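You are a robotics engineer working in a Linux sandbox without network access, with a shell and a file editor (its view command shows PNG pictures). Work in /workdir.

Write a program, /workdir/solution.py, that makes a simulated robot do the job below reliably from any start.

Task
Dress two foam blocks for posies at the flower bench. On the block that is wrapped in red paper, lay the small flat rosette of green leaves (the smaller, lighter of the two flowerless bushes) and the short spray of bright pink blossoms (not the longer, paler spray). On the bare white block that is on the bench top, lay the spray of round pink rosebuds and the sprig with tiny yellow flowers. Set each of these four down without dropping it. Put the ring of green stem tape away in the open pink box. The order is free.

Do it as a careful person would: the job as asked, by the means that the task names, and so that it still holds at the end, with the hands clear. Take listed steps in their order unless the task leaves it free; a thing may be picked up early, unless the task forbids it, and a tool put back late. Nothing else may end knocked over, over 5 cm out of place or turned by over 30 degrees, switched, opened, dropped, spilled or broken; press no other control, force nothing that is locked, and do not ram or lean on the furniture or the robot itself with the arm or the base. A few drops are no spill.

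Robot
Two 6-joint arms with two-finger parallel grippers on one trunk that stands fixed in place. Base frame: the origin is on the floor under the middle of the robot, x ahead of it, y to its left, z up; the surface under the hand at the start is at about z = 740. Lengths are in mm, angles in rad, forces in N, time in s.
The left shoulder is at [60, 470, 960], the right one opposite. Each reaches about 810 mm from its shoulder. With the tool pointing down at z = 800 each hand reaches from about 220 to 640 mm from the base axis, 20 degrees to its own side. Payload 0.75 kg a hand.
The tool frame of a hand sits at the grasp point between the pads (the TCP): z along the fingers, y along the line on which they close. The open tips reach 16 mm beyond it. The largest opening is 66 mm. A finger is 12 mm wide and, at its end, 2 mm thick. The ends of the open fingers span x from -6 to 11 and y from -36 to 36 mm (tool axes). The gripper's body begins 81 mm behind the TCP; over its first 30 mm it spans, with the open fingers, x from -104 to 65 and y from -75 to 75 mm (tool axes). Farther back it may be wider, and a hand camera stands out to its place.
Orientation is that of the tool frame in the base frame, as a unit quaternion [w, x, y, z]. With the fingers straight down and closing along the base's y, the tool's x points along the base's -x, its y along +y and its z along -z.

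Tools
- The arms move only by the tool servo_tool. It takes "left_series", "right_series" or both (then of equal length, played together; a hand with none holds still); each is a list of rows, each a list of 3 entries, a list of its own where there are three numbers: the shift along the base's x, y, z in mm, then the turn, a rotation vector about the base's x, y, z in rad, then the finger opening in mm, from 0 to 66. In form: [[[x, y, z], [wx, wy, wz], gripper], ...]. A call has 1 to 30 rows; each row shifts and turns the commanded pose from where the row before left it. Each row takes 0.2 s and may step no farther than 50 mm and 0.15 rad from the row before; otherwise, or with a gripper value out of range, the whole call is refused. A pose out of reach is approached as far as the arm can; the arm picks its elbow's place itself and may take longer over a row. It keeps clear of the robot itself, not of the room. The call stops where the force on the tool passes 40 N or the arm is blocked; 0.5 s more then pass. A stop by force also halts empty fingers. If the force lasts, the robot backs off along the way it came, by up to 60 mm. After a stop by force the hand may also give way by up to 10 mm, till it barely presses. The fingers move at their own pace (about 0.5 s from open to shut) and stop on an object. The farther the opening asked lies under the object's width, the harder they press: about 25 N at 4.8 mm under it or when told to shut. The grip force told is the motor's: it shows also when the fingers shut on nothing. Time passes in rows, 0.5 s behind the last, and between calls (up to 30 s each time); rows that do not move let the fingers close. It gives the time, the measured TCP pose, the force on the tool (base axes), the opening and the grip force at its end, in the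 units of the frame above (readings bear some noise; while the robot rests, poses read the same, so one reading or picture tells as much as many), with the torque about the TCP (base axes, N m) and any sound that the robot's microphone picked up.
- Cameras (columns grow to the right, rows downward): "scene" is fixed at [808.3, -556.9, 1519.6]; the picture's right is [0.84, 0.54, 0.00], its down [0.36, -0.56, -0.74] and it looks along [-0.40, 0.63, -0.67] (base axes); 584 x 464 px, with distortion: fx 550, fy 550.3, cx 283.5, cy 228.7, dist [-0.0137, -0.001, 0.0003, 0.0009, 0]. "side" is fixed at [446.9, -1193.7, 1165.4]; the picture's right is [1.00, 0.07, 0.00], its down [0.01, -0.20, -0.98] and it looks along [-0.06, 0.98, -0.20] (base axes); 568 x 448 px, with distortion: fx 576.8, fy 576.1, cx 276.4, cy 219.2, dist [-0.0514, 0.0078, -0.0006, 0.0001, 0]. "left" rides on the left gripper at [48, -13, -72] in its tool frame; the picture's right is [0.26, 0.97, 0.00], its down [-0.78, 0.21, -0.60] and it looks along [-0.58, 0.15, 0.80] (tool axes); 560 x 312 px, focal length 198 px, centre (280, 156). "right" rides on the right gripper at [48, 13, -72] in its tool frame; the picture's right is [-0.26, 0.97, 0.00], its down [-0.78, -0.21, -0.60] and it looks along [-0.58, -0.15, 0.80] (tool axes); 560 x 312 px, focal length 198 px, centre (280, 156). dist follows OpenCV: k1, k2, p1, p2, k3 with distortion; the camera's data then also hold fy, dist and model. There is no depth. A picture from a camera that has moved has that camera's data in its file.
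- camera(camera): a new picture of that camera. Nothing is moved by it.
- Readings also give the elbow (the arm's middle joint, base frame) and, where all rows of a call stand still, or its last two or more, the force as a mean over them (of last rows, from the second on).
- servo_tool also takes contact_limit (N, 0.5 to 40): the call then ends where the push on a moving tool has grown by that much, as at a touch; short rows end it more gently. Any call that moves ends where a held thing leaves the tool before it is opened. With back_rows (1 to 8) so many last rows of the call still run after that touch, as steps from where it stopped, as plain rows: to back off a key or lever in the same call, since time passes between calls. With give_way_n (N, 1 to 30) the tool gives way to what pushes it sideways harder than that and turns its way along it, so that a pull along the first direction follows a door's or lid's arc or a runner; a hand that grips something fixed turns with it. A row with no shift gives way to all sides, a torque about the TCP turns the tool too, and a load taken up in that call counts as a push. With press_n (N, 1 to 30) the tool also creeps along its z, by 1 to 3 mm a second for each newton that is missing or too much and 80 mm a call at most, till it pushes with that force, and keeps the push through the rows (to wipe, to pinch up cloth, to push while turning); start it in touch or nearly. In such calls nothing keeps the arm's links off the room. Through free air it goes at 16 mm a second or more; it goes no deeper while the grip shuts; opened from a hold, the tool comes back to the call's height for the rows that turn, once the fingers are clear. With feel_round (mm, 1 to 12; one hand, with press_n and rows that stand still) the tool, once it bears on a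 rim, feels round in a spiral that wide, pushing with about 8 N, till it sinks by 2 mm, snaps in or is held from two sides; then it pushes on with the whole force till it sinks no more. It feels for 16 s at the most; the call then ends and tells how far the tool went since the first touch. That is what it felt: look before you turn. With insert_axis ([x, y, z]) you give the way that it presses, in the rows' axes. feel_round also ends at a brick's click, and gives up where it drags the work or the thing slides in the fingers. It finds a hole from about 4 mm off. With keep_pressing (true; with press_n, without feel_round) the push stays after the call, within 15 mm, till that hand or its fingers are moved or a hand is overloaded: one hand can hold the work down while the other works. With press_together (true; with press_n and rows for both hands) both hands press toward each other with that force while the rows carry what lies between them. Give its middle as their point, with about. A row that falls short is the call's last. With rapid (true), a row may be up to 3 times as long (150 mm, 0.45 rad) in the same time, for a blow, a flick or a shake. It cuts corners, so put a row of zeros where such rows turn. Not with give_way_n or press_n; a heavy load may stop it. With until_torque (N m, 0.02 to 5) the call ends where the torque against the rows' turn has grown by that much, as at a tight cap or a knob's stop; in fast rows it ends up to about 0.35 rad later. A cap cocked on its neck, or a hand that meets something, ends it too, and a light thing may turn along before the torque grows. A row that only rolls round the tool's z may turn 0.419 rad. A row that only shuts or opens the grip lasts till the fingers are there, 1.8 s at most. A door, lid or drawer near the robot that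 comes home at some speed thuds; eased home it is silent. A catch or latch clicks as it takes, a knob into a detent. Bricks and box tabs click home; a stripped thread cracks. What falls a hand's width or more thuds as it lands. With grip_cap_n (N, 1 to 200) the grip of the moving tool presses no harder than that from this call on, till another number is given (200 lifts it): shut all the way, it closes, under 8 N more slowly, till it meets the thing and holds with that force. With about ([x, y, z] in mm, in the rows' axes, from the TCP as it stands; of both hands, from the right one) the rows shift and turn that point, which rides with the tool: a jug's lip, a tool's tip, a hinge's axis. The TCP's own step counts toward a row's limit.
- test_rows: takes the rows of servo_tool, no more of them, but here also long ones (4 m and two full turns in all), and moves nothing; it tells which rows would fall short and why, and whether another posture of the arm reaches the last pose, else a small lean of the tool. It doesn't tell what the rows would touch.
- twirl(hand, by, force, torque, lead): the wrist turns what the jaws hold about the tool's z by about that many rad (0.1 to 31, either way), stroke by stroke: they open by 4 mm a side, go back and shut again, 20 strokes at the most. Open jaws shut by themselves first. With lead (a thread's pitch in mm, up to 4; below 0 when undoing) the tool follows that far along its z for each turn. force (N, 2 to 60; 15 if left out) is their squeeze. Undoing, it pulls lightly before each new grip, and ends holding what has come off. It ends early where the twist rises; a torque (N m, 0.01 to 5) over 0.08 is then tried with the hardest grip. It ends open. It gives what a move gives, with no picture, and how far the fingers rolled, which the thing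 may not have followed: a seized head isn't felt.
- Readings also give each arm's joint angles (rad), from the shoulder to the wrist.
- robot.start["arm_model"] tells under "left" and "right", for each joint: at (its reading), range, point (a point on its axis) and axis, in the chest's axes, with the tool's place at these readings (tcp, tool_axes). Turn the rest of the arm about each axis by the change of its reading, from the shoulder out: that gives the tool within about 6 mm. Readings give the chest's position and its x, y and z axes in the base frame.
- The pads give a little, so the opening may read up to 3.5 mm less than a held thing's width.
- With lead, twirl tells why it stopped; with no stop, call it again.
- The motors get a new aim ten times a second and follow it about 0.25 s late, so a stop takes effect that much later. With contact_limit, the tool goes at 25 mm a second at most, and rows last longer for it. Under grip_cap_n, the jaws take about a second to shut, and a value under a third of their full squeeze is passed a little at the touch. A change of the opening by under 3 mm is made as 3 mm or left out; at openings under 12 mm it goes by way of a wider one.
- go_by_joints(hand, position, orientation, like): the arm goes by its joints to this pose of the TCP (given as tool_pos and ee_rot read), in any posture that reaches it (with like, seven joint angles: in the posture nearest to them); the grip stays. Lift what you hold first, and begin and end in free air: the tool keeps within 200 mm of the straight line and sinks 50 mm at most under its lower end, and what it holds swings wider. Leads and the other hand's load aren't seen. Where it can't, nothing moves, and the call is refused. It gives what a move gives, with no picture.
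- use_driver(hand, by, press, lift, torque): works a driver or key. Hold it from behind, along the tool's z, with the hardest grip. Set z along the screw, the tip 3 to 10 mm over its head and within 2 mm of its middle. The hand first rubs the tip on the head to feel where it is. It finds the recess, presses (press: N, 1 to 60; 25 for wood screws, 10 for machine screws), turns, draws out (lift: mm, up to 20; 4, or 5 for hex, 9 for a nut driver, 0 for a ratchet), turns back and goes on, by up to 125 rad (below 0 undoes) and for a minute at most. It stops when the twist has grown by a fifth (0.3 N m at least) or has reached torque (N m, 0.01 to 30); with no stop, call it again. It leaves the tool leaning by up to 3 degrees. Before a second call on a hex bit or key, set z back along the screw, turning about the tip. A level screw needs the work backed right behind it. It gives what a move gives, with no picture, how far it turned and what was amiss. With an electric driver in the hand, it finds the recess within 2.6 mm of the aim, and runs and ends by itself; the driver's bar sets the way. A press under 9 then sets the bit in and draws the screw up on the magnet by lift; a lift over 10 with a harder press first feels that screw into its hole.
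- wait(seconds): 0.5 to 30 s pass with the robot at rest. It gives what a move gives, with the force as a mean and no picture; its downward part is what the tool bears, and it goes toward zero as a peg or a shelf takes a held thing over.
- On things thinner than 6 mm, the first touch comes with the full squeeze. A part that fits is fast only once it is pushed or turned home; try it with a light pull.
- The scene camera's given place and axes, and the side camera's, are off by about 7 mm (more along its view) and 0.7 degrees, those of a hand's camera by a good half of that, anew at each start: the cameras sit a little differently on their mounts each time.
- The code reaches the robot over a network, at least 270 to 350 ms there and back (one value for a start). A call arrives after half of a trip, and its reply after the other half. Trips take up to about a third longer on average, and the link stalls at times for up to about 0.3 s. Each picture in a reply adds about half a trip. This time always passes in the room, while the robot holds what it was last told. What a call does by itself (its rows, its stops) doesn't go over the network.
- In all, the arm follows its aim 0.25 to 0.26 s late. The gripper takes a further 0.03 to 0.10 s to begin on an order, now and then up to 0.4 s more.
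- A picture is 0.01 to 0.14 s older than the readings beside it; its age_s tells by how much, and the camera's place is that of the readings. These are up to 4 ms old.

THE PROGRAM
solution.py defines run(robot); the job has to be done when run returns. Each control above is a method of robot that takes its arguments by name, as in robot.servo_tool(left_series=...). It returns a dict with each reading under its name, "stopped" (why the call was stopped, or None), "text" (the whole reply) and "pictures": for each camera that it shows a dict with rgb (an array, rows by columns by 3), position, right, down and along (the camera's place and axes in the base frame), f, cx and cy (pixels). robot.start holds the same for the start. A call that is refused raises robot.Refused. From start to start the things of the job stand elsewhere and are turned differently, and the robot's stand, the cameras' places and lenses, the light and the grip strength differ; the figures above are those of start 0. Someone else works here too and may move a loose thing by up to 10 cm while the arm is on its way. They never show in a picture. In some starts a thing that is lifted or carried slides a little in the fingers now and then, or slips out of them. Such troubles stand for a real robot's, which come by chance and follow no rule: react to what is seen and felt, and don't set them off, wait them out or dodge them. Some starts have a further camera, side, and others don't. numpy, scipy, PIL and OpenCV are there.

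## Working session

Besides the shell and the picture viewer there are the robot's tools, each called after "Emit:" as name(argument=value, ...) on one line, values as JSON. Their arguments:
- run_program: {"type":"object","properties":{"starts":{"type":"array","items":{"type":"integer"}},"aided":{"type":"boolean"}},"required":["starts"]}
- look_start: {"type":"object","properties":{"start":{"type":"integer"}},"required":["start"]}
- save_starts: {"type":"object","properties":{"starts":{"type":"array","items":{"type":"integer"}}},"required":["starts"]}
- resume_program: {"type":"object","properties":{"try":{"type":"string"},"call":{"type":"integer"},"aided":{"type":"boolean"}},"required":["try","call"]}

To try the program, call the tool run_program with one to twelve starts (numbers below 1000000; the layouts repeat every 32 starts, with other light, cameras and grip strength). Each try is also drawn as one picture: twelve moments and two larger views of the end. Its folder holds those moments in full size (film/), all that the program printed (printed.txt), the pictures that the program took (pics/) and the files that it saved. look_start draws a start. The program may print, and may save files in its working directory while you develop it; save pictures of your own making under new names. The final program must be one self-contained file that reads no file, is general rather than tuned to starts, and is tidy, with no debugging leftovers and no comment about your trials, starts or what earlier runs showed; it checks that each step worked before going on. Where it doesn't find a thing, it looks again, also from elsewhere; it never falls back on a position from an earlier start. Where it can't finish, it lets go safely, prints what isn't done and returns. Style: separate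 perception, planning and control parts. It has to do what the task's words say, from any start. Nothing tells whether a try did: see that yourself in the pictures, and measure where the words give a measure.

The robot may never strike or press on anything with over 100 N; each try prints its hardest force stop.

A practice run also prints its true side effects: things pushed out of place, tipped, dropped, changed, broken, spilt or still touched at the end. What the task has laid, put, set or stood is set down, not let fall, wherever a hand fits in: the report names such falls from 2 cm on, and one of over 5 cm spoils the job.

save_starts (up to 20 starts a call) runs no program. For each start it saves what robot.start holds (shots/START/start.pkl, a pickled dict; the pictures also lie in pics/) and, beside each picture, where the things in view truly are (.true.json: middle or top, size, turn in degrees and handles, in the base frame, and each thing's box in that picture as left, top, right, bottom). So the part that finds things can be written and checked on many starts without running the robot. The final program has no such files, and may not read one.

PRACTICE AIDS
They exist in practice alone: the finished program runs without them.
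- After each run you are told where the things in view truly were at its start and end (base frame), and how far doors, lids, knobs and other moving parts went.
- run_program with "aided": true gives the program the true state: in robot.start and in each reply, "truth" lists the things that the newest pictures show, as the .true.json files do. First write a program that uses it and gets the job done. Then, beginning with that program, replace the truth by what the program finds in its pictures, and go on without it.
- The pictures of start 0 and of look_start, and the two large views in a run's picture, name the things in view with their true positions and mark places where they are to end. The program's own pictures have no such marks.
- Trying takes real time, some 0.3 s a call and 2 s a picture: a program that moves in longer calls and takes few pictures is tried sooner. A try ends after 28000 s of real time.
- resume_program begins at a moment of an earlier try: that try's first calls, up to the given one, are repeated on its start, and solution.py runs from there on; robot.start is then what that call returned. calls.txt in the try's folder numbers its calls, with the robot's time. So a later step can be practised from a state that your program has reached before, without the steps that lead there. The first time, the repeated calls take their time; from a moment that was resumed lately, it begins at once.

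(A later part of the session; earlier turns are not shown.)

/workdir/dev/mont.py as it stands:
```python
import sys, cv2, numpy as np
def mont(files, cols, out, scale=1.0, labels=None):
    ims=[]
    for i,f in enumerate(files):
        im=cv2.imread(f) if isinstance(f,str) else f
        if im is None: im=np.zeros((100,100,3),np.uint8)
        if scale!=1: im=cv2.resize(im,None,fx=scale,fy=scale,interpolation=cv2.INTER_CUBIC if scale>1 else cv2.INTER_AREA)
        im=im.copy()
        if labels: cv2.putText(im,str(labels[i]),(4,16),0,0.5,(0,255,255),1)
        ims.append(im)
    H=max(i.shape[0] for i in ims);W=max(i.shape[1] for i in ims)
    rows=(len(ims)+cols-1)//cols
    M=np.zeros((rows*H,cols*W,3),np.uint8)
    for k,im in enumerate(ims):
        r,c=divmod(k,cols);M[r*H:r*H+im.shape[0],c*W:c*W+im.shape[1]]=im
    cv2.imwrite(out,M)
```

View /workdir/view/m0.png

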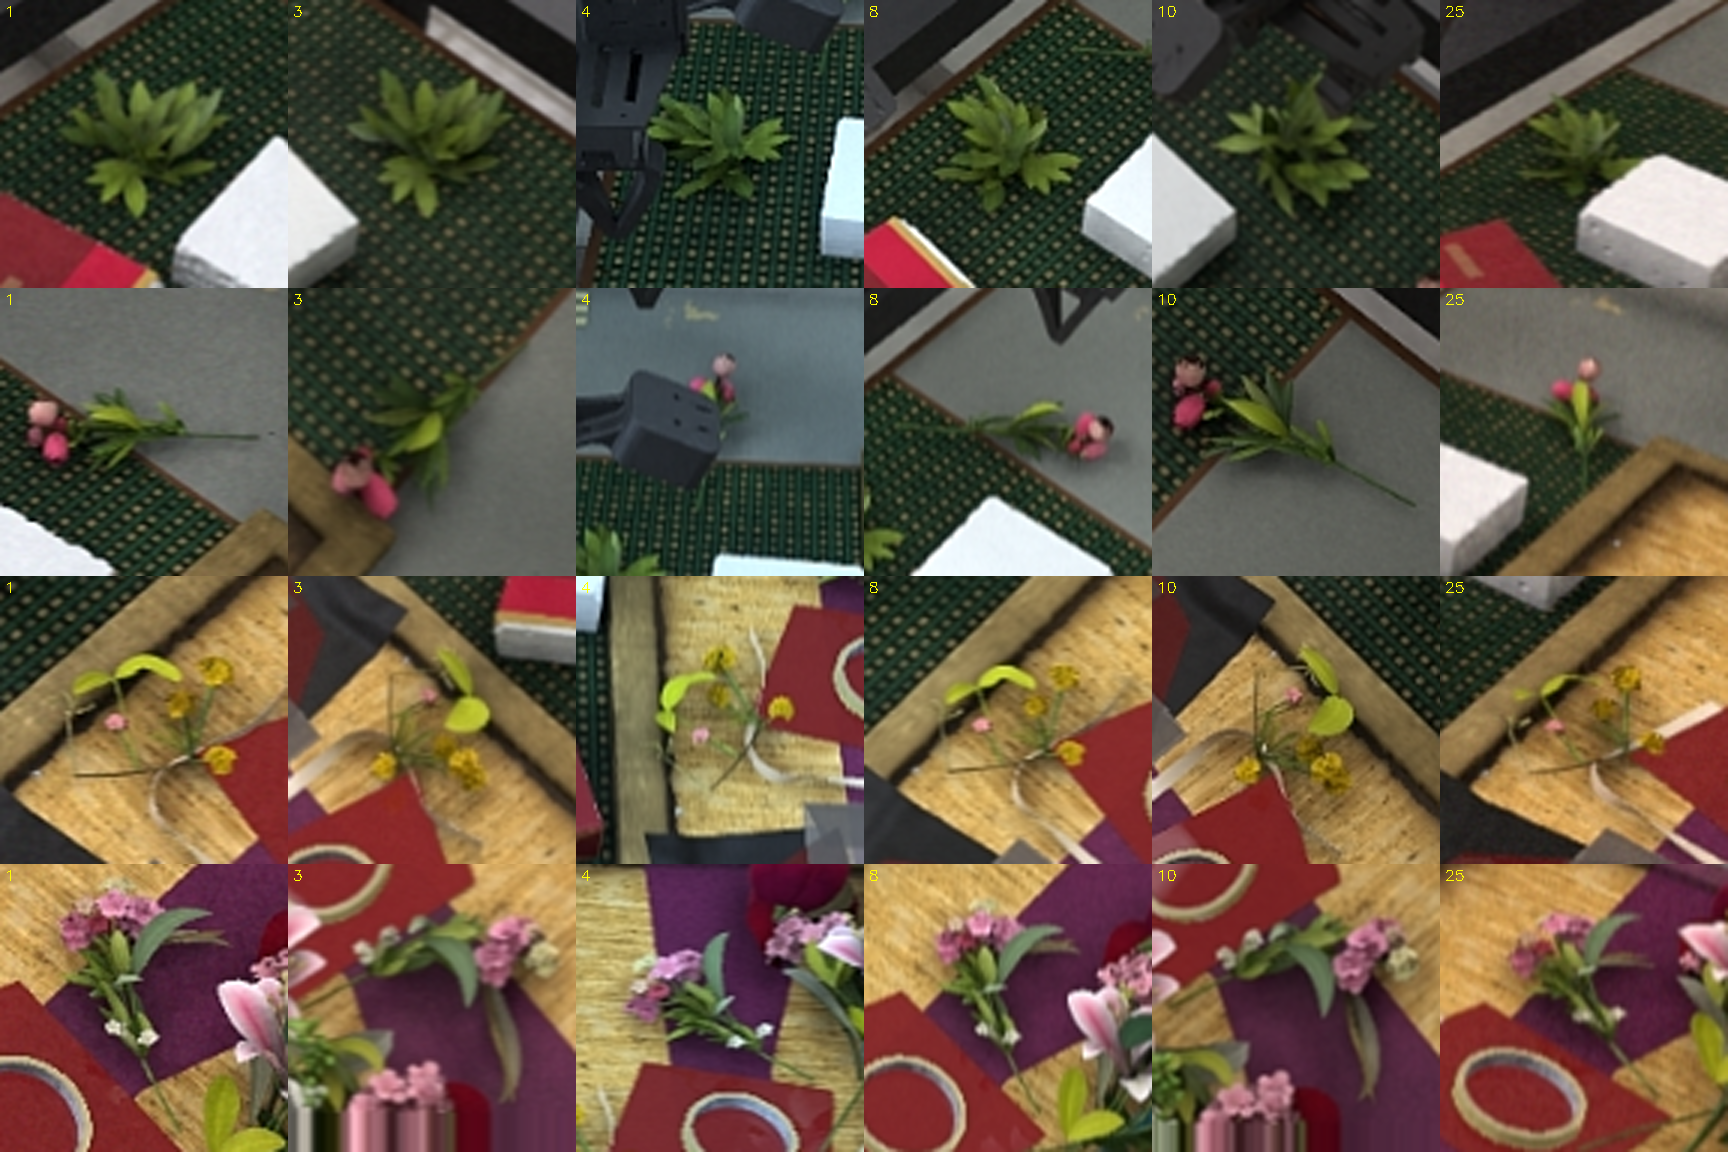

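```bash
cd /workdir; cat > dev/lib0.py <<'E'
import numpy as np, pickle, json
from scipy.spatial.transform import Rotation as Rot
def R_of(q): return Rot.from_quat([q[1],q[2],q[3],q[0]]).as_matrix()
DOWN=np.array([[-1.,0,0],[0,1,0],[0,0,-1]])
SH={'left':np.array([60,470,960.]),'right':np.array([60,-470,960.])}
def tool_R(yaw,tilt=0,tilt_dir=0):
    ax=np.array([np.sin(tilt_dir),-np.cos(tilt_dir),0])
    return Rot.from_rotvec(ax*tilt).as_matrix()@Rot.from_rotvec([0,0,yaw]).as_matrix()@DOWN
class Arm:
    def __init__(s,robot,hand):
        s.robot=robot;s.hand=hand;s.r=robot.start
        s.p=np.array(s.r[hand+'_tool_pos']);s.R=R_of(s.r[hand+'_ee_rot']);s.g=66
    def pose(s):
        return np.array(s.r[s.hand+'_tool_pos']),R_of(s.r[s.hand+'_ee_rot'])
    def go(s,p,R=None,g=None,step=35,hold=1,**kw):
        p=np.array(p,float)
        if R is None:R=s.R
        if g is not None:s.g=g
        d=p-s.p;w=Rot.from_matrix(R@s.R.T).as_rotvec()
        n=int(max(1,np.ceil(np.linalg.norm(d)/step),np.ceil(np.linalg.norm(w)/0.13)))
        rows=[[list(d/n),list(w/n),s.g] for _ in range(n)]+[[[0,0,0],[0,0,0],s.g]]*hold
        for i in range(0,len(rows),30):
            s.r=s.robot.servo_tool(**{s.hand+'_series':rows[i:i+30]},**kw)
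        s.p=p;s.R=R
        q,Q=s.pose()
        print('go',np.round(p),'err',np.round(q-p,1),np.round(np.degrees(Rot.from_matrix(Q@R.T).as_rotvec()),1),'F',s.r[s.hand+'_wrist_force'],s.r['stopped'],list(s.r.get('pictures',{})), s.r['t'])
        return s.r
E
cat > solution.py <<'E'
import sys
sys.path.insert(0,'/workdir/dev')
from lib0 import *
def run(robot):
    T={t['name']:t for t in robot.start['truth']} if isinstance(robot.start['truth'],list) else robot.start['truth']
    print(type(robot.start['truth']), list(T))
    L=Arm(robot,'left');R=Arm(robot,'right')
    r=R.go([300,-350,1020])
    print(r['text'])
    print([k for k in r])
    log=[]
    def shot(name):
        r=robot.camera(camera='left')
        log.append((name,r))
    for n,yaw,tilt in [('rosebud spray',0,0),('light leafy bush',0,0),('foam block',0,0),('wrapped foam block',0,0),('mimosa sprig',-0.6,0.45),('bright blossom spray',-0.3,0.6)]:
        c=np.array(T[n]['centre'])
        d=c-SH['left'];td=np.arctan2(d[1],d[0])
        Rm=tool_R(yaw,tilt,td)
        for h in (160,100,60):
            L.go(c-Rm[:,2]*h,Rm)
            shot(n)
        L.go(c-Rm[:,2]*160,Rm)
    print(log[-1][1]['text'])
    pickle.dump(log,open('log.pkl','wb'))
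E
```

```text
(no output)
```

Emit:
run_program(starts=[1], aided=true)

```text
start 1: the program ran to its end; ended at 54 s after 43 calls; force stops 0; side effects: none; picture: runs/003_start1/film.png
truly, at the start (base frame, mm): light leafy bush middle [287.0, 261.0, 766.0], turned -178.0 degrees; wrapped foam block middle [356.0, 84.0, 761.0], turned 103.0 degrees; rosebud spray middle [407.0, 479.0, 756.0], turned 11.0 degrees; foam block middle [445.0, 262.0, 763.0], turned 9.0 degrees; mimosa sprig middle [590.0, 68.0, 759.0], turned -91.0 degrees; bright blossom spray middle [735.0, 269.0, 766.0], turned -90.0 degrees; green stem tape middle [282.0, -152.0, 746.0], turned 166.0 degrees; gift box middle [335.0, -311.0, 788.0], turned -108.0 degrees
truly, at the end (base frame, mm): light leafy bush middle [287.0, 261.0, 766.0], turned -178.0 degrees; wrapped foam block middle [356.0, 84.0, 761.0], turned 103.0 degrees; rosebud spray middle [407.0, 479.0, 756.0], turned 11.0 degrees; foam block middle [445.0, 262.0, 763.0], turned 9.0 degrees; mimosa sprig middle [590.0, 68.0, 759.0], turned -91.0 degrees; bright blossom spray middle [735.0, 269.0, 766.0], turned -90.0 degrees; green stem tape middle [282.0, -152.0, 746.0], turned 166.0 degrees; gift box middle [335.0, -311.0, 788.0], turned -108.0 degrees; pale blossom spray middle [821.0, 213.0, 773.0], turned -101.0 degrees; lily stem middle [818.0, 161.0, 805.0], turned -87.0 degrees; peony bud stem middle [828.0, 324.0, 780.0], turned -88.0 degrees; red wrapping square middle [726.0, 126.0, 740.0], its own corners [[671.0, 206.0, 740.0], [620.0, 77.0, 740.0], [792.0, 37.0, 740.0], [823.0, 183.0, 740.0]], 100% lying open; narrow tape roll middle [736.0, 121.0, 747.0], turned -90.0 degrees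; free end of the tape middle [741.0, 120.0, 747.0], its own corners [[698.0, 142.0, 741.0], [698.0, 142.0, 752.0], [694.0, 108.0, 753.0], [694.0, 108.0, 741.0]], 34% lying open; white rose spray middle [875.0, 199.0, 841.0], turned -107.0 degrees; dark leafy bush middle [885.0, 243.0, 793.0], turned -89.0 degrees
_gap', 'left_finger_force', 'left_joint angles', 'left_elbow', 'right_tool_pos', 'right_ee_rot', 'right_wrist_force', 'right_moment', 'right_finger_gap', 'right_finger_force', 'right_joint angles', 'right_elbow', "right joints allow a turn about the tool's z of", 'chest position', 'chest axes', 'truth', 'pictures']
go [407. 479. 916.] err [-1.3  0.1  4.6] [-0.3 -0.5  0. ] F [1.1, -1.2, 6.2] None [] 5.4
go [407. 479. 856.] err [-0.9  0.5  5.9] [-0.3 -0.5  0.1] F [2.1, -0.2, 5.5] None [] 7.4
go [407. 479. 816.] err [-2.   0.5  5.8] [-0.3 -0.5  0. ] F [2.3, -0.3, 6.7] None [] 9.4
go [407. 479. 916.] err [-6.5  0.6 -9.7] [-0.5  1.6  0. ] F [-0.1, -0.8, -8.9] None [] 11.5
go [287. 261. 926.] err [-3.7  5.  -1.2] [0.2 0.1 0.2] F [-5.4, 6.1, -5.1] None [] 14.2
go [287. 261. 866.] err [-2.5  1.4  6. ] [-0.5 -0.6  0.2] F [2.8, -0.3, 6.6] None [] 16.2
go [287. 261. 826.] err [-1.8  1.   5.5] [-0.5 -0.6  0.2] F [2.0, -1.4, 5.9] None [] 18.1
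go [287. 261. 926.] err [-4.8  3.6 -6.9] [1.  0.8 0.2] F [0.9, 0.2, -10.1] None [] 20.4
go [445. 262. 923.] err [-6.6  2.   0.4] [ 0.  -0.2  0. ] F [-13.8, 7.3, -1.9] None [] 22.4
go [445. 262. 863.] err [-4.1  1.1  4. ] [-0.2 -0.6  0. ] F [1.5, -1.5, 5.6] None [] 24.4
go [445. 262. 823.] err [-3.4  1.   4.3] [-0.2 -0.6  0.1] F [2.9, -2.2, 6.5] None [] 26.3
go [445. 262. 923.] err [ -6.9   3.2 -15.7] [1.  1.6 0.1] F [-0.3, -0.4, -10.1] None [] 28.5
go [356.  84. 921.] err [-2.2  2.7 -1.4] [ 0.1 -0.2  0.2] F [-10.9, 15.1, -3.1] None [] 30.8
go [356.  84. 861.] err [-1.6  2.2  3.2] [-0.1 -0.3  0.2] F [2.2, -2.3, 5.9] None [] 32.8
go [356.  84. 821.] err [-1.4  2.3  3.4] [-0.1 -0.3  0.2] F [1.6, -0.9, 5.6] None [] 34.8
go [356.  84. 921.] err [ -4.6   5.9 -20.2] [1.9 1.1 0.2] F [0.3, 0.1, -8.3] None [] 37.0
go [535. 110. 903.] err [-6.6  3.2 -4.3] [0.  0.6 0.2] F [-14.8, 10.4, 1.3] None [] 39.2
go [555.  94. 849.] err [-6.1  4.  -3.7] [-0.   0.7  0.1] F [-16.5, 11.3, 3.4] None [] 41.2
go [569.  84. 813.] err [-5.5  3.8 -4.3] [-0.   0.7  0.2] F [-16.9, 11.2, 4.5] None [] 43.3
go [535. 110. 903.] err [ -3.5   1.8 -23.4] [0.6 1.5 0.1] F [16.1, -13.3, -3.9] None [] 45.5
go [648. 295. 898.] err [-6.1  0.4 -8.6] [-0.   0.9 -0.6] F [-14.1, 4.3, 0.1] None [] 47.9
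go [681. 285. 849.] err [-6.9  1.1 -5. ] [-0.   0.7 -0.4] F [-18.5, 4.9, 3.2] None [] 49.9
go [703. 279. 816.] err [-6.2  0.9 -4.8] [-0.1  0.3 -0.4] F [-22.7, 7.0, 3.0] None [] 51.9
go [648. 295. 898.] err [ -4.3   0.9 -24.4] [ 0.3  1.7 -0.5] F [19.8, -7.0, -5.8] None [] 54.1
taken
```

```bash
cd /workdir; ls runs/003_start1 runs/003_start1/*/ | head -80; head -30 runs/003_start1/printed.txt; python3 -c "
import sys,json,cv2,pickle; sys.path.insert(0,'dev')
from mont import mont
log=pickle.load(open('runs/003_start1/log.pkl','rb'))
ims=[r['pictures']['left']['rgb'][:,:,::-1] for n,r in log]
mont(ims[:6]+ims[12:],3,'view/m0.png',1.1)
"
```

```text
runs/003_start1:
calls.txt
film
film.png
log.pkl
pics
printed.txt
solution.py

runs/003_start1/film/:
00_0s.png
01_5s.png
02_12s.png
03_17s.png
04_22s.png
05_29s.png
06_29s.png
07_35s.png
08_41s.png
09_48s.png
10_54s.png
11_54s.png

runs/003_start1/pics/:
000_left.json
000_left.png
000_right.json
000_right.png
000_scene.json
000_scene.png
000_side.json
000_side.png
004_left.json
004_left.png
006_left.json
006_left.png
008_left.json
008_left.png
012_left.json
012_left.png
014_left.json
014_left.png
017_left.json
017_left.png
021_left.json
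021_left.png
023_left.json
023_left.png
025_left.json
025_left.png
029_left.json
029_left.png
031_left.json
031_left.png
034_left.json
034_left.png
037_left.json
037_left.png
040_left.json
040_left.png
042_left.json
042_left.png
046_left.json
046_left.png
048_left.json
048_left.png
050_left.json
050_left.png
<class 'list'> ['light leafy bush', 'wrapped foam block', 'rosebud spray', 'foam block', 'mimosa sprig', 'bright blossom spray', 'green stem tape', 'gift box']
go [ 300. -350. 1020.] err [-0.3  0.5  3.1] [ 0.5  0.7 -0. ] F [11.8, 6.8, 5.0] None [] 2.8
t: 2.8
left_tool_pos: [369.6, 335.5, 1112.8]
left_ee_rot: [-0.004, 0.001, 1.0, 0.003]
left_wrist_force: [4.1, -1.1, 5.5]
left_moment: [0.09, 0.36, -0.04]
left_finger_gap: 65.9
left_finger_force: 0.0
left_joint angles: [0.41, -0.052, 0.0, 1.457, -0.002, 1.747, 0.408]
left_elbow: [99.8, 453.0, 1263.1]
right_tool_pos: [299.7, -349.5, 1023.1]
right_ee_rot: [-0.009, 0.0, 1.0, -0.002]
right_wrist_force: [11.8, 6.8, 5.0]
right_moment: [-0.25, 0.31, 0.01]
right_finger_gap: 65.9
right_finger_force: 0.1
right_joint angles: [0.463, -0.279, 0.0, 1.99, 0.005, 1.449, 0.459]
right_elbow: [37.0, -480.9, 1265.0]
right joints allow a turn about the tool's z of: [2.443, -3.491]
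chest position: [-0.1, -0.0, 959.9]
chest axes: [[1.0, 0.0, 0.0], [0.0, 1.0, 0.0], [0.0, 0.0, 1.0]]
['stopped', 'text', 't', 'left_tool_pos', 'left_ee_rot', 'left_wrist_force', 'left_moment', 'left_finger_gap', 'left_finger_force', 'left_joint angles', 'left_elbow', 'right_tool_pos', 'right_ee_rot', 'right_wrist_force', 'right_moment', 'right_finger_gap', 'right_finger_force', 'right_joint angles', 'right_elbow', "right joints allow a turn about the tool's z of", 'chest position', 'chest axes', 'truth', 'pictures']
go [407. 479. 916.] err [-1.3  0.1  4.6] [-0.3 -0.5  0. ] F [1.1, -1.2, 6.2] None [] 5.4
go [407. 479. 856.] err [-0.9  0.5  5.9] [-0.3 -0.5  0.1] F [2.1, -0.2, 5.5] None [] 7.4
go [407. 479. 816.] err [-2.   0.5  5.8] [-0.3 -0.5  0. ] F [2.3, -0.3, 6.7] None [] 9.4
go [407. 479. 916.] err [-6.5  0.6 -9.7] [-0.5  1.6  0. ] F [-0.1, -0.8, -8.9] None [] 11.5
go [287. 261. 926.] err [-3.7  5.  -1.2] [0.2 0.1 0.2] F [-5.4, 6.1, -5.1] None [] 14.2
go [287. 261. 866.] err [-2.5  1.4  6. ] [-0.5 -0.6  0.2] F [2.8, -0.3, 6.6] None [] 16.2
go [287. 261. 826.] err [-1.8  1.   5.5] [-0.5 -0.6  0.2] F [2.0, -1.4, 5.9] None [] 18.1
```

View /workdir/view/m0.png

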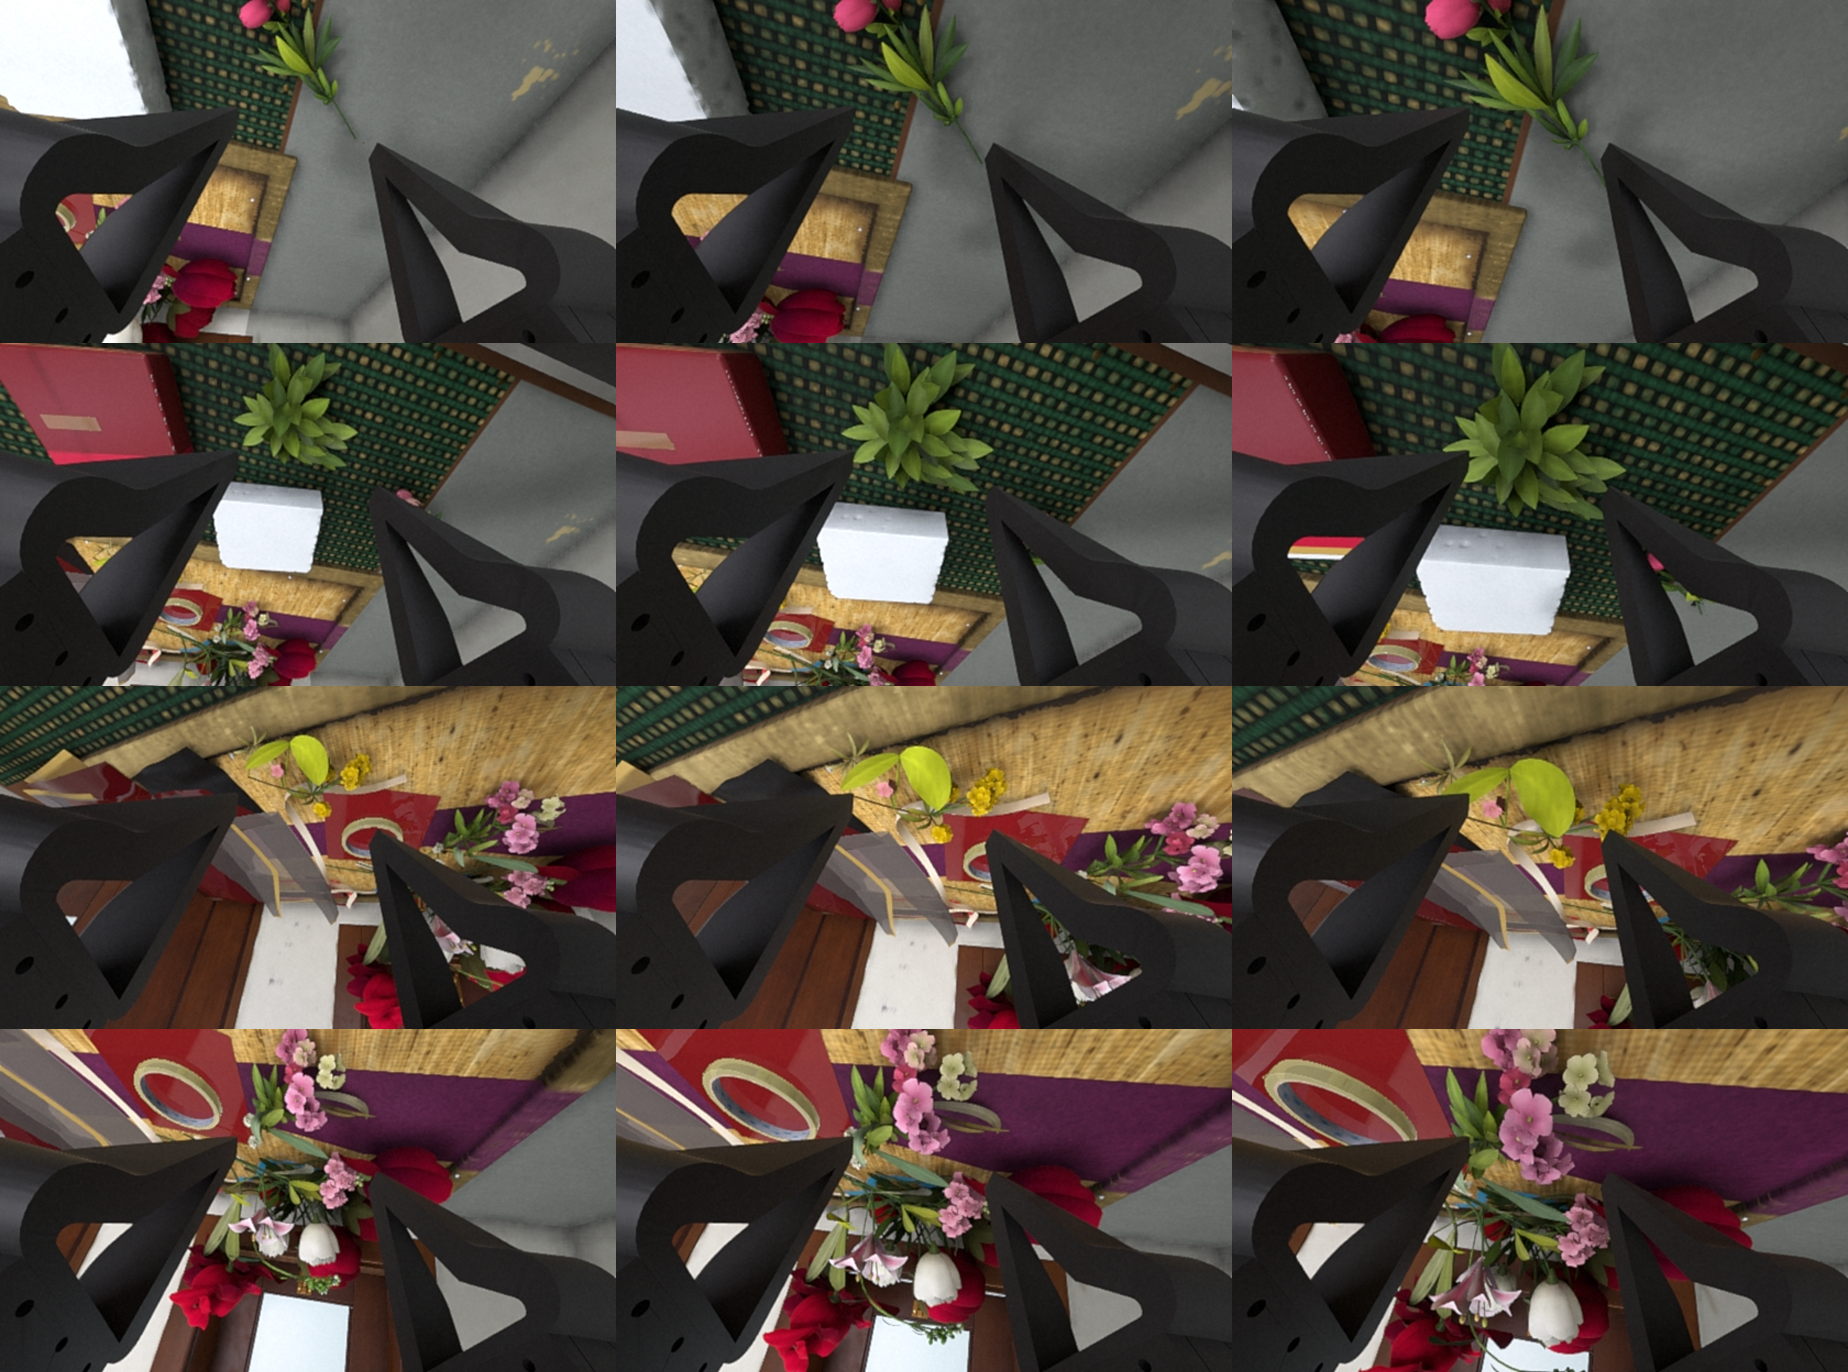

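```bash
cd /workdir; cat >> dev/lib0.py <<'E'
class Kin:
    def __init__(s,start,hand):
        m=start['arm_model'][hand];k=[0,1,3,4,5,6]
        s.k=k;s.at=np.array(m['at'])[k];s.rng=np.array(m['range'])[k]
        s.pt=np.array(m['point'])[k]+[0,0,960];s.ax=np.array(m['axis'])[k];s.ax/=np.linalg.norm(s.ax,axis=1)[:,None]
        s.tcp=np.array(m['tcp'])+[0,0,960];u,_,v=np.linalg.svd(np.array(m['tool_axes']).T);s.R0=u@v
    def fk(s,q,jac=False):
        R=np.eye(3);t=np.zeros(3);A=[];P=[]
        for i in range(6):
            A.append(R@s.ax[i]);P.append(R@s.pt[i]+t)
            r=Rot.from_rotvec(s.ax[i]*(q[i]-s.at[i])).as_matrix()
            t=R@(s.pt[i]-r@s.pt[i])+t;R=R@r
        p=R@s.tcp+t
        if jac:
            A=np.array(A);P=np.array(P)
            return p,R@s.R0,np.vstack([np.cross(A,p-P).T,A.T])
        return p,R@s.R0
    def ik(s,p,R,q=None):
        q=np.array(s.at if q is None else q,float)
        for it in range(80):
            a,B,J=s.fk(q,True)
            e=np.r_[p-a,200*Rot.from_matrix(R@B.T).as_rotvec()];J[3:]*=200
            if np.linalg.norm(e)<0.3:return q
            dq=J.T@np.linalg.solve(J@J.T+25*np.eye(6),e)
            dq*=min(1,0.3/np.abs(dq).max())
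            q=np.clip(q+dq,s.rng[:,0]+0.05,s.rng[:,1]-0.05)
        return None
E
python3 - <<'E'
import sys; sys.path.insert(0,'/workdir/dev')
from lib0 import *
d=pickle.load(open('/workdir/shots/1/start.pkl','rb'))
K=Kin(d,'left')
print(np.linalg.norm(np.diff(K.pt,axis=0),axis=1),np.linalg.norm(K.tcp-K.pt[4]))
log=pickle.load(open('/workdir/runs/003_start1/log.pkl','rb'))
print(log[0][1].keys())
for c in ([735,269,750],[760,240,750],[590,68,750],[735,170,750],[820,240,750]):
  c=np.array(c,float);dd=c-SH['left'];td=np.arctan2(dd[1],dd[0])
  for t in range(0,70,2):
    q=K.ik(c,tool_R(td,np.radians(t),td))
    if q is not None: print(c,t,q.round(2));break
E
```

```text
[ 48.         305.83992545 200.04581975  99.99444985 104.80505713] 199.80843325545615
dict_keys(['stopped', 'text', 'taken', 'truth', 'pictures'])
[735. 269. 750.] 42 [ 0.29  1.16  0.85  0.    0.4  -0.  ]
[590.  68. 750.] 24 [ 0.65  1.16  0.73  0.    0.84 -0.  ]
```

```bash
cd /workdir; cat >> dev/lib0.py <<'E'
CAMP={'left':np.array([48,-13,-72.]),'right':np.array([48,13,-72.])}
def cam_in_tool(start,hand):
    p=start['pictures'][hand];R=R_of(start[hand+'_ee_rot']);t=np.array(start[hand+'_tool_pos'])
    C=np.array([p['right'],p['down'],p['along']]).T
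    return R.T@(p['position']-t),R.T@C
BODY=np.array([[x,y,z] for x in(-104,65) for y in(-75,75) for z in(-81,-111)]+[[0,36,16],[0,-36,16]],float)
class JArm(Arm):
    def __init__(s,robot,hand):
        super().__init__(robot,hand);s.K=Kin(robot.start,hand);s.q=s.K.at.copy()
    def goq(s,q,g=None,hold=1):
        if g is not None:s.g=g
        for n in range(1,200):
            P=[(s.p,s.R)]+[s.K.fk(s.q+(q-s.q)*(i+1)/n) for i in range(n)]
            rows=[[list(b[0]-a[0]),list(Rot.from_matrix(b[1]@a[1].T).as_rotvec()),s.g] for a,b in zip(P,P[1:])]
            if all(np.linalg.norm(r[0])<40 and np.linalg.norm(r[1])<0.145 for r in rows):break
        rows+=[[[0,0,0],[0,0,0],s.g]]*hold
        for i in range(0,len(rows),30):
            s.r=s.robot.servo_tool(**{s.hand+'_series':rows[i:i+30]})
            if s.r['stopped']:print('STOP',s.r['stopped'])
        s.q=q;s.p,s.R=P[-1]
        return s.r
E
cat > solution.py <<'E'
import sys
sys.path.insert(0,'/workdir/dev')
from lib0 import *
def run(robot):
    T={t['name']:t for t in robot.start['truth']}
    L=JArm(robot,'left');R=Arm(robot,'right')
    r=R.go([300,-400,1020])
    cp,cR=cam_in_tool(robot.start,'left')
    log=[]
    rng=np.random.default_rng(0)
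    for n,N in [('rosebud spray',12),('light leafy bush',8),('foam block',3),('wrapped foam block',3),('mimosa sprig',14),('bright blossom spray',14)]:
        c=np.array(T[n]['centre'])
        d=c-SH['left'];td=np.arctan2(d[1],d[0])
        cand=[]
        while len(cand)<150:
            Rm=tool_R(td+rng.uniform(-2.9,2.9),rng.uniform(0,0.8),td+rng.uniform(-1.3,1.3))
            ray=Rm@cR@np.array([rng.uniform(-.1,.1),-0.36,1]);ray/=np.linalg.norm(ray)
            if ray[2]>-0.62:continue
            p=c-ray*rng.uniform(190,250)-Rm@cp
            B=BODY@Rm.T+p
            if B[:,2].min()<835 or (B[B[:,0]>770,2]<930).any() or (B[B[:,0]<200,2]<960).any():continue
            q=L.K.ik(p,Rm,[-td,0.6,1.0,0,1.2,0])
            if q is None or abs(q[3])>1.2 or q[4]<0.3:continue
            cand.append((q,ray))
        sel=[min(cand,key=lambda a:a[1][2])]
        while len(sel)<N:
            sel.append(max(cand,key=lambda a:min(np.linalg.norm(a[1]-b[1]) for b in sel)))
        sel.sort(key=lambda a:a[0][5],reverse=L.q[5]>0)
        for q,_ in sel:
            qm=(q+L.q)/2
            p,Rm=L.K.fk(qm)
            if abs(q-L.q).max()>0.8:
                qm[1]-=0.15;L.goq(qm,hold=0)
            r=L.goq(q)
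            s=robot.camera(camera='left')
            log.append((n,r,s,(L.p,L.R)))
    pickle.dump((robot.start,log),open('log.pkl','wb'))
E
```

```text
(no output)
```

Emit:
run_program(starts=[1,5], aided=true)

```text
start 1: the program ran to its end; ended at 216 s after 136 calls; force stops 0; side effects: none; picture: runs/004_start1/film.png
truly, at the start (base frame, mm): light leafy bush middle [287.0, 261.0, 766.0], turned -178.0 degrees; wrapped foam block middle [356.0, 84.0, 761.0], turned 103.0 degrees; rosebud spray middle [407.0, 479.0, 756.0], turned 11.0 degrees; foam block middle [445.0, 262.0, 763.0], turned 9.0 degrees; mimosa sprig middle [590.0, 68.0, 759.0], turned -91.0 degrees; bright blossom spray middle [735.0, 269.0, 766.0], turned -90.0 degrees; green stem tape middle [282.0, -152.0, 746.0], turned 166.0 degrees; gift box middle [335.0, -311.0, 788.0], turned -108.0 degrees
truly, at the end (base frame, mm): light leafy bush middle [287.0, 261.0, 766.0], turned -178.0 degrees; wrapped foam block middle [356.0, 84.0, 761.0], turned 103.0 degrees; rosebud spray middle [407.0, 479.0, 756.0], turned 11.0 degrees; foam block middle [445.0, 262.0, 763.0], turned 9.0 degrees; mimosa sprig middle [590.0, 68.0, 759.0], turned -91.0 degrees; bright blossom spray middle [735.0, 269.0, 766.0], turned -90.0 degrees; green stem tape middle [282.0, -152.0, 746.0], turned 166.0 degrees; gift box middle [335.0, -311.0, 788.0], turned -108.0 degrees; red wrapping square middle [726.0, 126.0, 740.0], its own corners [[671.0, 206.0, 740.0], [620.0, 77.0, 740.0], [792.0, 37.0, 740.0], [823.0, 183.0, 740.0]], 100% lying open; narrow tape roll middle [736.0, 121.0, 747.0], turned -90.0 degrees; free end of the tape middle [741.0, 120.0, 747.0],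 its own corners [[698.0, 142.0, 741.0], [698.0, 142.0, 752.0], [694.0, 108.0, 753.0], [694.0, 108.0, 741.0]], 34% lying open; lily stem middle [818.0, 161.0, 805.0], turned -87.0 degrees; pale blossom spray middle [821.0, 213.0, 773.0], turned -101.0 degrees; long cream ribbon middle [767.0, 50.0, 747.0], its own corners [[630.0, 167.0, 752.0], [998.0, 42.0, 766.0], [996.0, 34.0, 757.0], [630.0, 167.0, 740.0]], 74% lying open; white rose spray middle [875.0, 199.0, 841.0], turned -107.0 degrees; peony bud stem middle [828.0, 324.0, 780.0], turned -88.0 degrees
go [ 300. -400. 1020.] err [-1.1 -1.1  4.7] [ 0.8  0.7 -0. ] F [12.2, 4.6, 5.3] None [] 3.2

start 5: the program ran to its end; ended at 209 s after 137 calls; force stops 1, the hardest at 40 N; side effects: none; picture: runs/004_start5/film.png
truly, at the start (base frame, mm): light leafy bush middle [277.0, 283.0, 766.0], turned -90.0 degrees; wrapped foam block middle [339.0, 75.0, 761.0], turned -179.0 degrees; rosebud spray middle [450.0, 535.0, 756.0], turned 5.0 degrees; foam block middle [439.0, 261.0, 763.0], turned 88.0 degrees; mimosa sprig middle [590.0, 68.0, 759.0], turned -91.0 degrees; bright blossom spray middle [735.0, 269.0, 766.0], turned -90.0 degrees; green stem tape middle [303.0, -160.0, 746.0], turned 129.0 degrees; gift box middle [381.0, -342.0, 788.0], turned -159.0 degrees
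truly, at the end (base frame, mm): light leafy bush middle [277.0, 283.0, 766.0], turned -90.0 degrees; wrapped foam block middle [339.0, 75.0, 761.0], turned -179.0 degrees; rosebud spray middle [450.0, 535.0, 756.0], turned 5.0 degrees; foam block middle [439.0, 261.0, 763.0], turned 88.0 degrees; mimosa sprig middle [590.0, 68.0, 759.0], turned -91.0 degrees; bright blossom spray middle [735.0, 269.0, 766.0], turned -90.0 degrees; green stem tape middle [303.0, -160.0, 746.0], turned 129.0 degrees; gift box middle [381.0, -342.0, 788.0], turned -159.0 degrees; red wrapping square middle [726.0, 126.0, 740.0], its own corners [[671.0, 206.0, 740.0], [620.0, 77.0, 740.0], [792.0, 37.0, 740.0], [823.0, 183.0, 740.0]], 100% lying open; narrow tape roll middle [736.0, 121.0, 747.0], turned -90.0 degrees; free end of the tape middle [741.0, 120.0, 747.0], its own corners [[698.0, 142.0, 741.0], [698.0, 142.0, 752.0], [694.0, 108.0, 753.0], [694.0, 108.0, 741.0]], 34% lying open; lily stem middle [818.0, 161.0, 805.0], turned -87.0 degrees; pale blossom spray middle [821.0, 213.0, 773.0], turned -101.0 degrees; long cream ribbon middle [767.0, 50.0, 747.0], its own corners [[630.0, 167.0, 752.0], [998.0, 42.0, 766.0], [996.0, 34.0, 757.0], [630.0, 167.0, 740.0]], 74% lying open; cream ribbon offcut middle [849.0, 124.0, 740.0], its own corners [[886.0, 161.0, 740.0], [814.0, 98.0, 740.0], [819.0, 84.0, 740.0], [893.0, 150.0, 740.0]], 100% lying open; white rose spray middle [875.0, 199.0, 841.0], turned -107.0 degrees
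go [ 300. -400. 1020.] err [ 0.7 -1.5  5.5] [0.9 0.9 0.1] F [12.5, 4.0, 3.8] None [] 3.1
STOP stopped in row 3 (left hand): the force on the tool passed its limit at 40 N (the readings are from after the stop); the commanded pose is now the measured one
```

```bash
cd /workdir; grep -n -i -B2 -A2 "stop" runs/004_start5/calls.txt | head -20; python3 -c "
import sys,json,cv2,pickle; sys.path.insert(0,'dev')
from mont import mont
st,log=pickle.load(open('runs/004_start1/log.pkl','rb'))
ims=[s['pictures']['left']['rgb'][:190,130:430,::-1] for n,r,s,c in log]
mont(ims[26:],5,'view/m0.png',1.25,list(range(26,60)))
st,log=pickle.load(open('runs/004_start5/log.pkl','rb'))
for i,(n,r,s,c) in enumerate(log):
  if i>24: print(i,n[:6],r['left_tool_pos'],c[0].round(),r['left_wrist_force'],r['left_joint angles'],r['stopped'] is not None)
"
```

```text
25 wrappe [338.0, 82.6, 906.1] [340.  93. 898.] [-6.0, 7.7, 1.5] [0.866, 0.431, 0.0, 1.503, 0.22, 1.138, 1.812] False
26 mimosa [511.3, 28.5, 917.7] [541.  45. 876.] [-6.0, 9.4, 0.9] [0.869, 1.107, 0.0, 0.251, -0.305, 1.569, 2.719] False
27 mimosa [526.7, 65.6, 833.0] [580.  99. 879.] [25.1, -21.2, -1.4] [0.679, 1.026, 0.0, 0.663, 0.11, 1.293, 2.236] False
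28 mimosa [461.2, 2.8, 866.6] [510.  36. 893.] [-5.9, 10.7, 1.6] [1.023, 1.093, 0.0, 0.496, -0.52, 1.484, 2.112] False
29 mimosa [446.6, 16.2, 822.5] [498.  45. 871.] [14.5, -27.6, -6.0] [1.073, 0.991, 0.0, 0.902, -0.71, 1.244, 1.497] False
30 mimosa [445.1, 56.7, 829.8] [497.  89. 872.] [10.4, -16.2, -6.7] [0.972, 0.641, 0.0, 1.569, -0.873, 0.592, 1.539] False
31 mimosa [487.2, 42.2, 872.8] [540.  77. 899.] [-16.8, 17.2, -0.7] [0.833, 0.744, 0.0, 1.103, -0.175, 0.949, 0.693] False
32 mimosa [421.8, 67.6, 850.0] [469. 102. 870.] [2.9, -3.3, 6.7] [0.984, 0.543, 0.0, 1.644, -0.752, 0.614, -0.593] False
33 mimosa [497.6, 95.2, 841.0] [550. 130. 866.] [-13.3, 6.4, 3.3] [0.552, 0.658, 0.0, 1.496, 0.84, 0.653, -1.204] False
34 mimosa [524.9, 149.0, 846.8] [577. 183. 872.] [-16.9, 5.8, 4.0] [0.382, 0.695, 0.0, 1.443, 0.951, 0.873, -1.223] False
35 mimosa [495.6, 77.1, 883.9] [546. 109. 913.] [-15.6, 14.6, -2.6] [0.724, 0.695, 0.0, 1.138, 0.028, 1.009, -1.21] False
36 mimosa [524.0, 58.9, 843.4] [575.  94. 871.] [-26.9, 20.4, -1.6] [0.682, 1.014, 0.0, 0.656, 0.14, 1.299, -1.955] False
37 mimosa [559.7, 132.2, 851.8] [610. 167. 881.] [-8.4, 2.6, 0.3] [0.394, 1.018, 0.0, 0.738, 0.656, 1.374, -2.154] False
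38 mimosa [486.8, 31.9, 859.8] [534.  67. 882.] [1.7, -1.8, 4.8] [0.901, 0.878, 0.0, 0.901, -0.353, 1.141, -2.197] False
39 mimosa [542.0, 104.5, 852.8] [594. 141. 879.] [-17.0, 9.5, 1.0] [0.531, 1.035, 0.0, 0.611, 0.367, 1.433, -2.608] False
40 bright [646.9, 316.1, 844.8] [702. 352. 894.] [27.4, -3.2, -3.9] [0.099, 0.951, 0.0, 0.845, 0.527, 1.232, -2.335] False
41 bright [606.4, 215.2, 877.9] [655. 249. 900.] [5.8, -2.4, 5.7] [0.59, 0.815, 0.0, 1.002, -0.536, 1.124, -2.176] False
42 bright [605.9, 235.1, 860.1] [654. 272. 882.] [3.8, -3.0, 5.1] [0.473, 0.7, 0.0, 1.246, -0.278, 0.82, -1.438] False
43 bright [633.1, 297.5, 864.0] [685. 333. 890.] [-21.6, 1.9, 0.7] [0.115, 0.787, 0.0, 1.14, 0.674, 1.007, -1.192] False
44 bright [615.0, 310.1, 825.6] [668. 344. 870.] [19.2, -1.5, -7.2] [0.136, 0.668, 0.0, 1.55, 0.935, 0.543, -1.155] False
45 bright [602.7, 247.2, 845.0] [653. 281. 869.] [-6.7, 5.2, 3.6] [0.469, 0.609, 0.0, 1.58, -0.703, 0.372, 0.211] False
46 bright [589.6, 254.9, 860.6] [642. 290. 886.] [-12.7, 5.3, 2.3] [0.429, 0.543, 0.0, 1.599, -0.318, 0.41, 1.255] False
47 bright [640.4, 281.4, 855.4] [693. 318. 881.] [-10.8, 1.4, 4.0] [0.248, 0.677, 0.0, 1.372, 0.4, 0.545, 1.264] False
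48 bright [626.3, 298.2, 852.2] [675. 334. 874.] [3.5, -0.8, 5.1] [0.15, 0.679, 0.0, 1.401, 0.738, 0.688, 1.389] False
49 bright [602.2, 220.4, 858.2] [653. 253. 884.] [-15.7, 11.5, 1.6] [0.564, 0.691, 0.0, 1.337, -0.632, 0.735, 2.098] False
50 bright [584.0, 171.9, 854.5] [635. 205. 881.] [-15.9, 16.3, 2.3] [0.749, 0.853, 0.0, 1.133, -0.92, 1.058, 2.225] False
51 bright [634.7, 235.5, 880.8] [687. 271. 924.] [-12.7, 5.7, -5.0] [0.445, 0.862, 0.0, 0.845, -0.197, 1.154, 2.44] False
52 bright [646.4, 252.2, 884.7] [698. 288. 911.] [-17.0, 5.6, -0.3] [0.368, 0.911, 0.0, 0.726, -0.04, 1.239, 2.868] False
53 bright [630.9, 197.8, 840.9] [681. 233. 868.] [-27.4, 20.0, 0.9] [0.607, 1.126, 0.0, 0.529, -0.55, 1.353, 2.983] False
```

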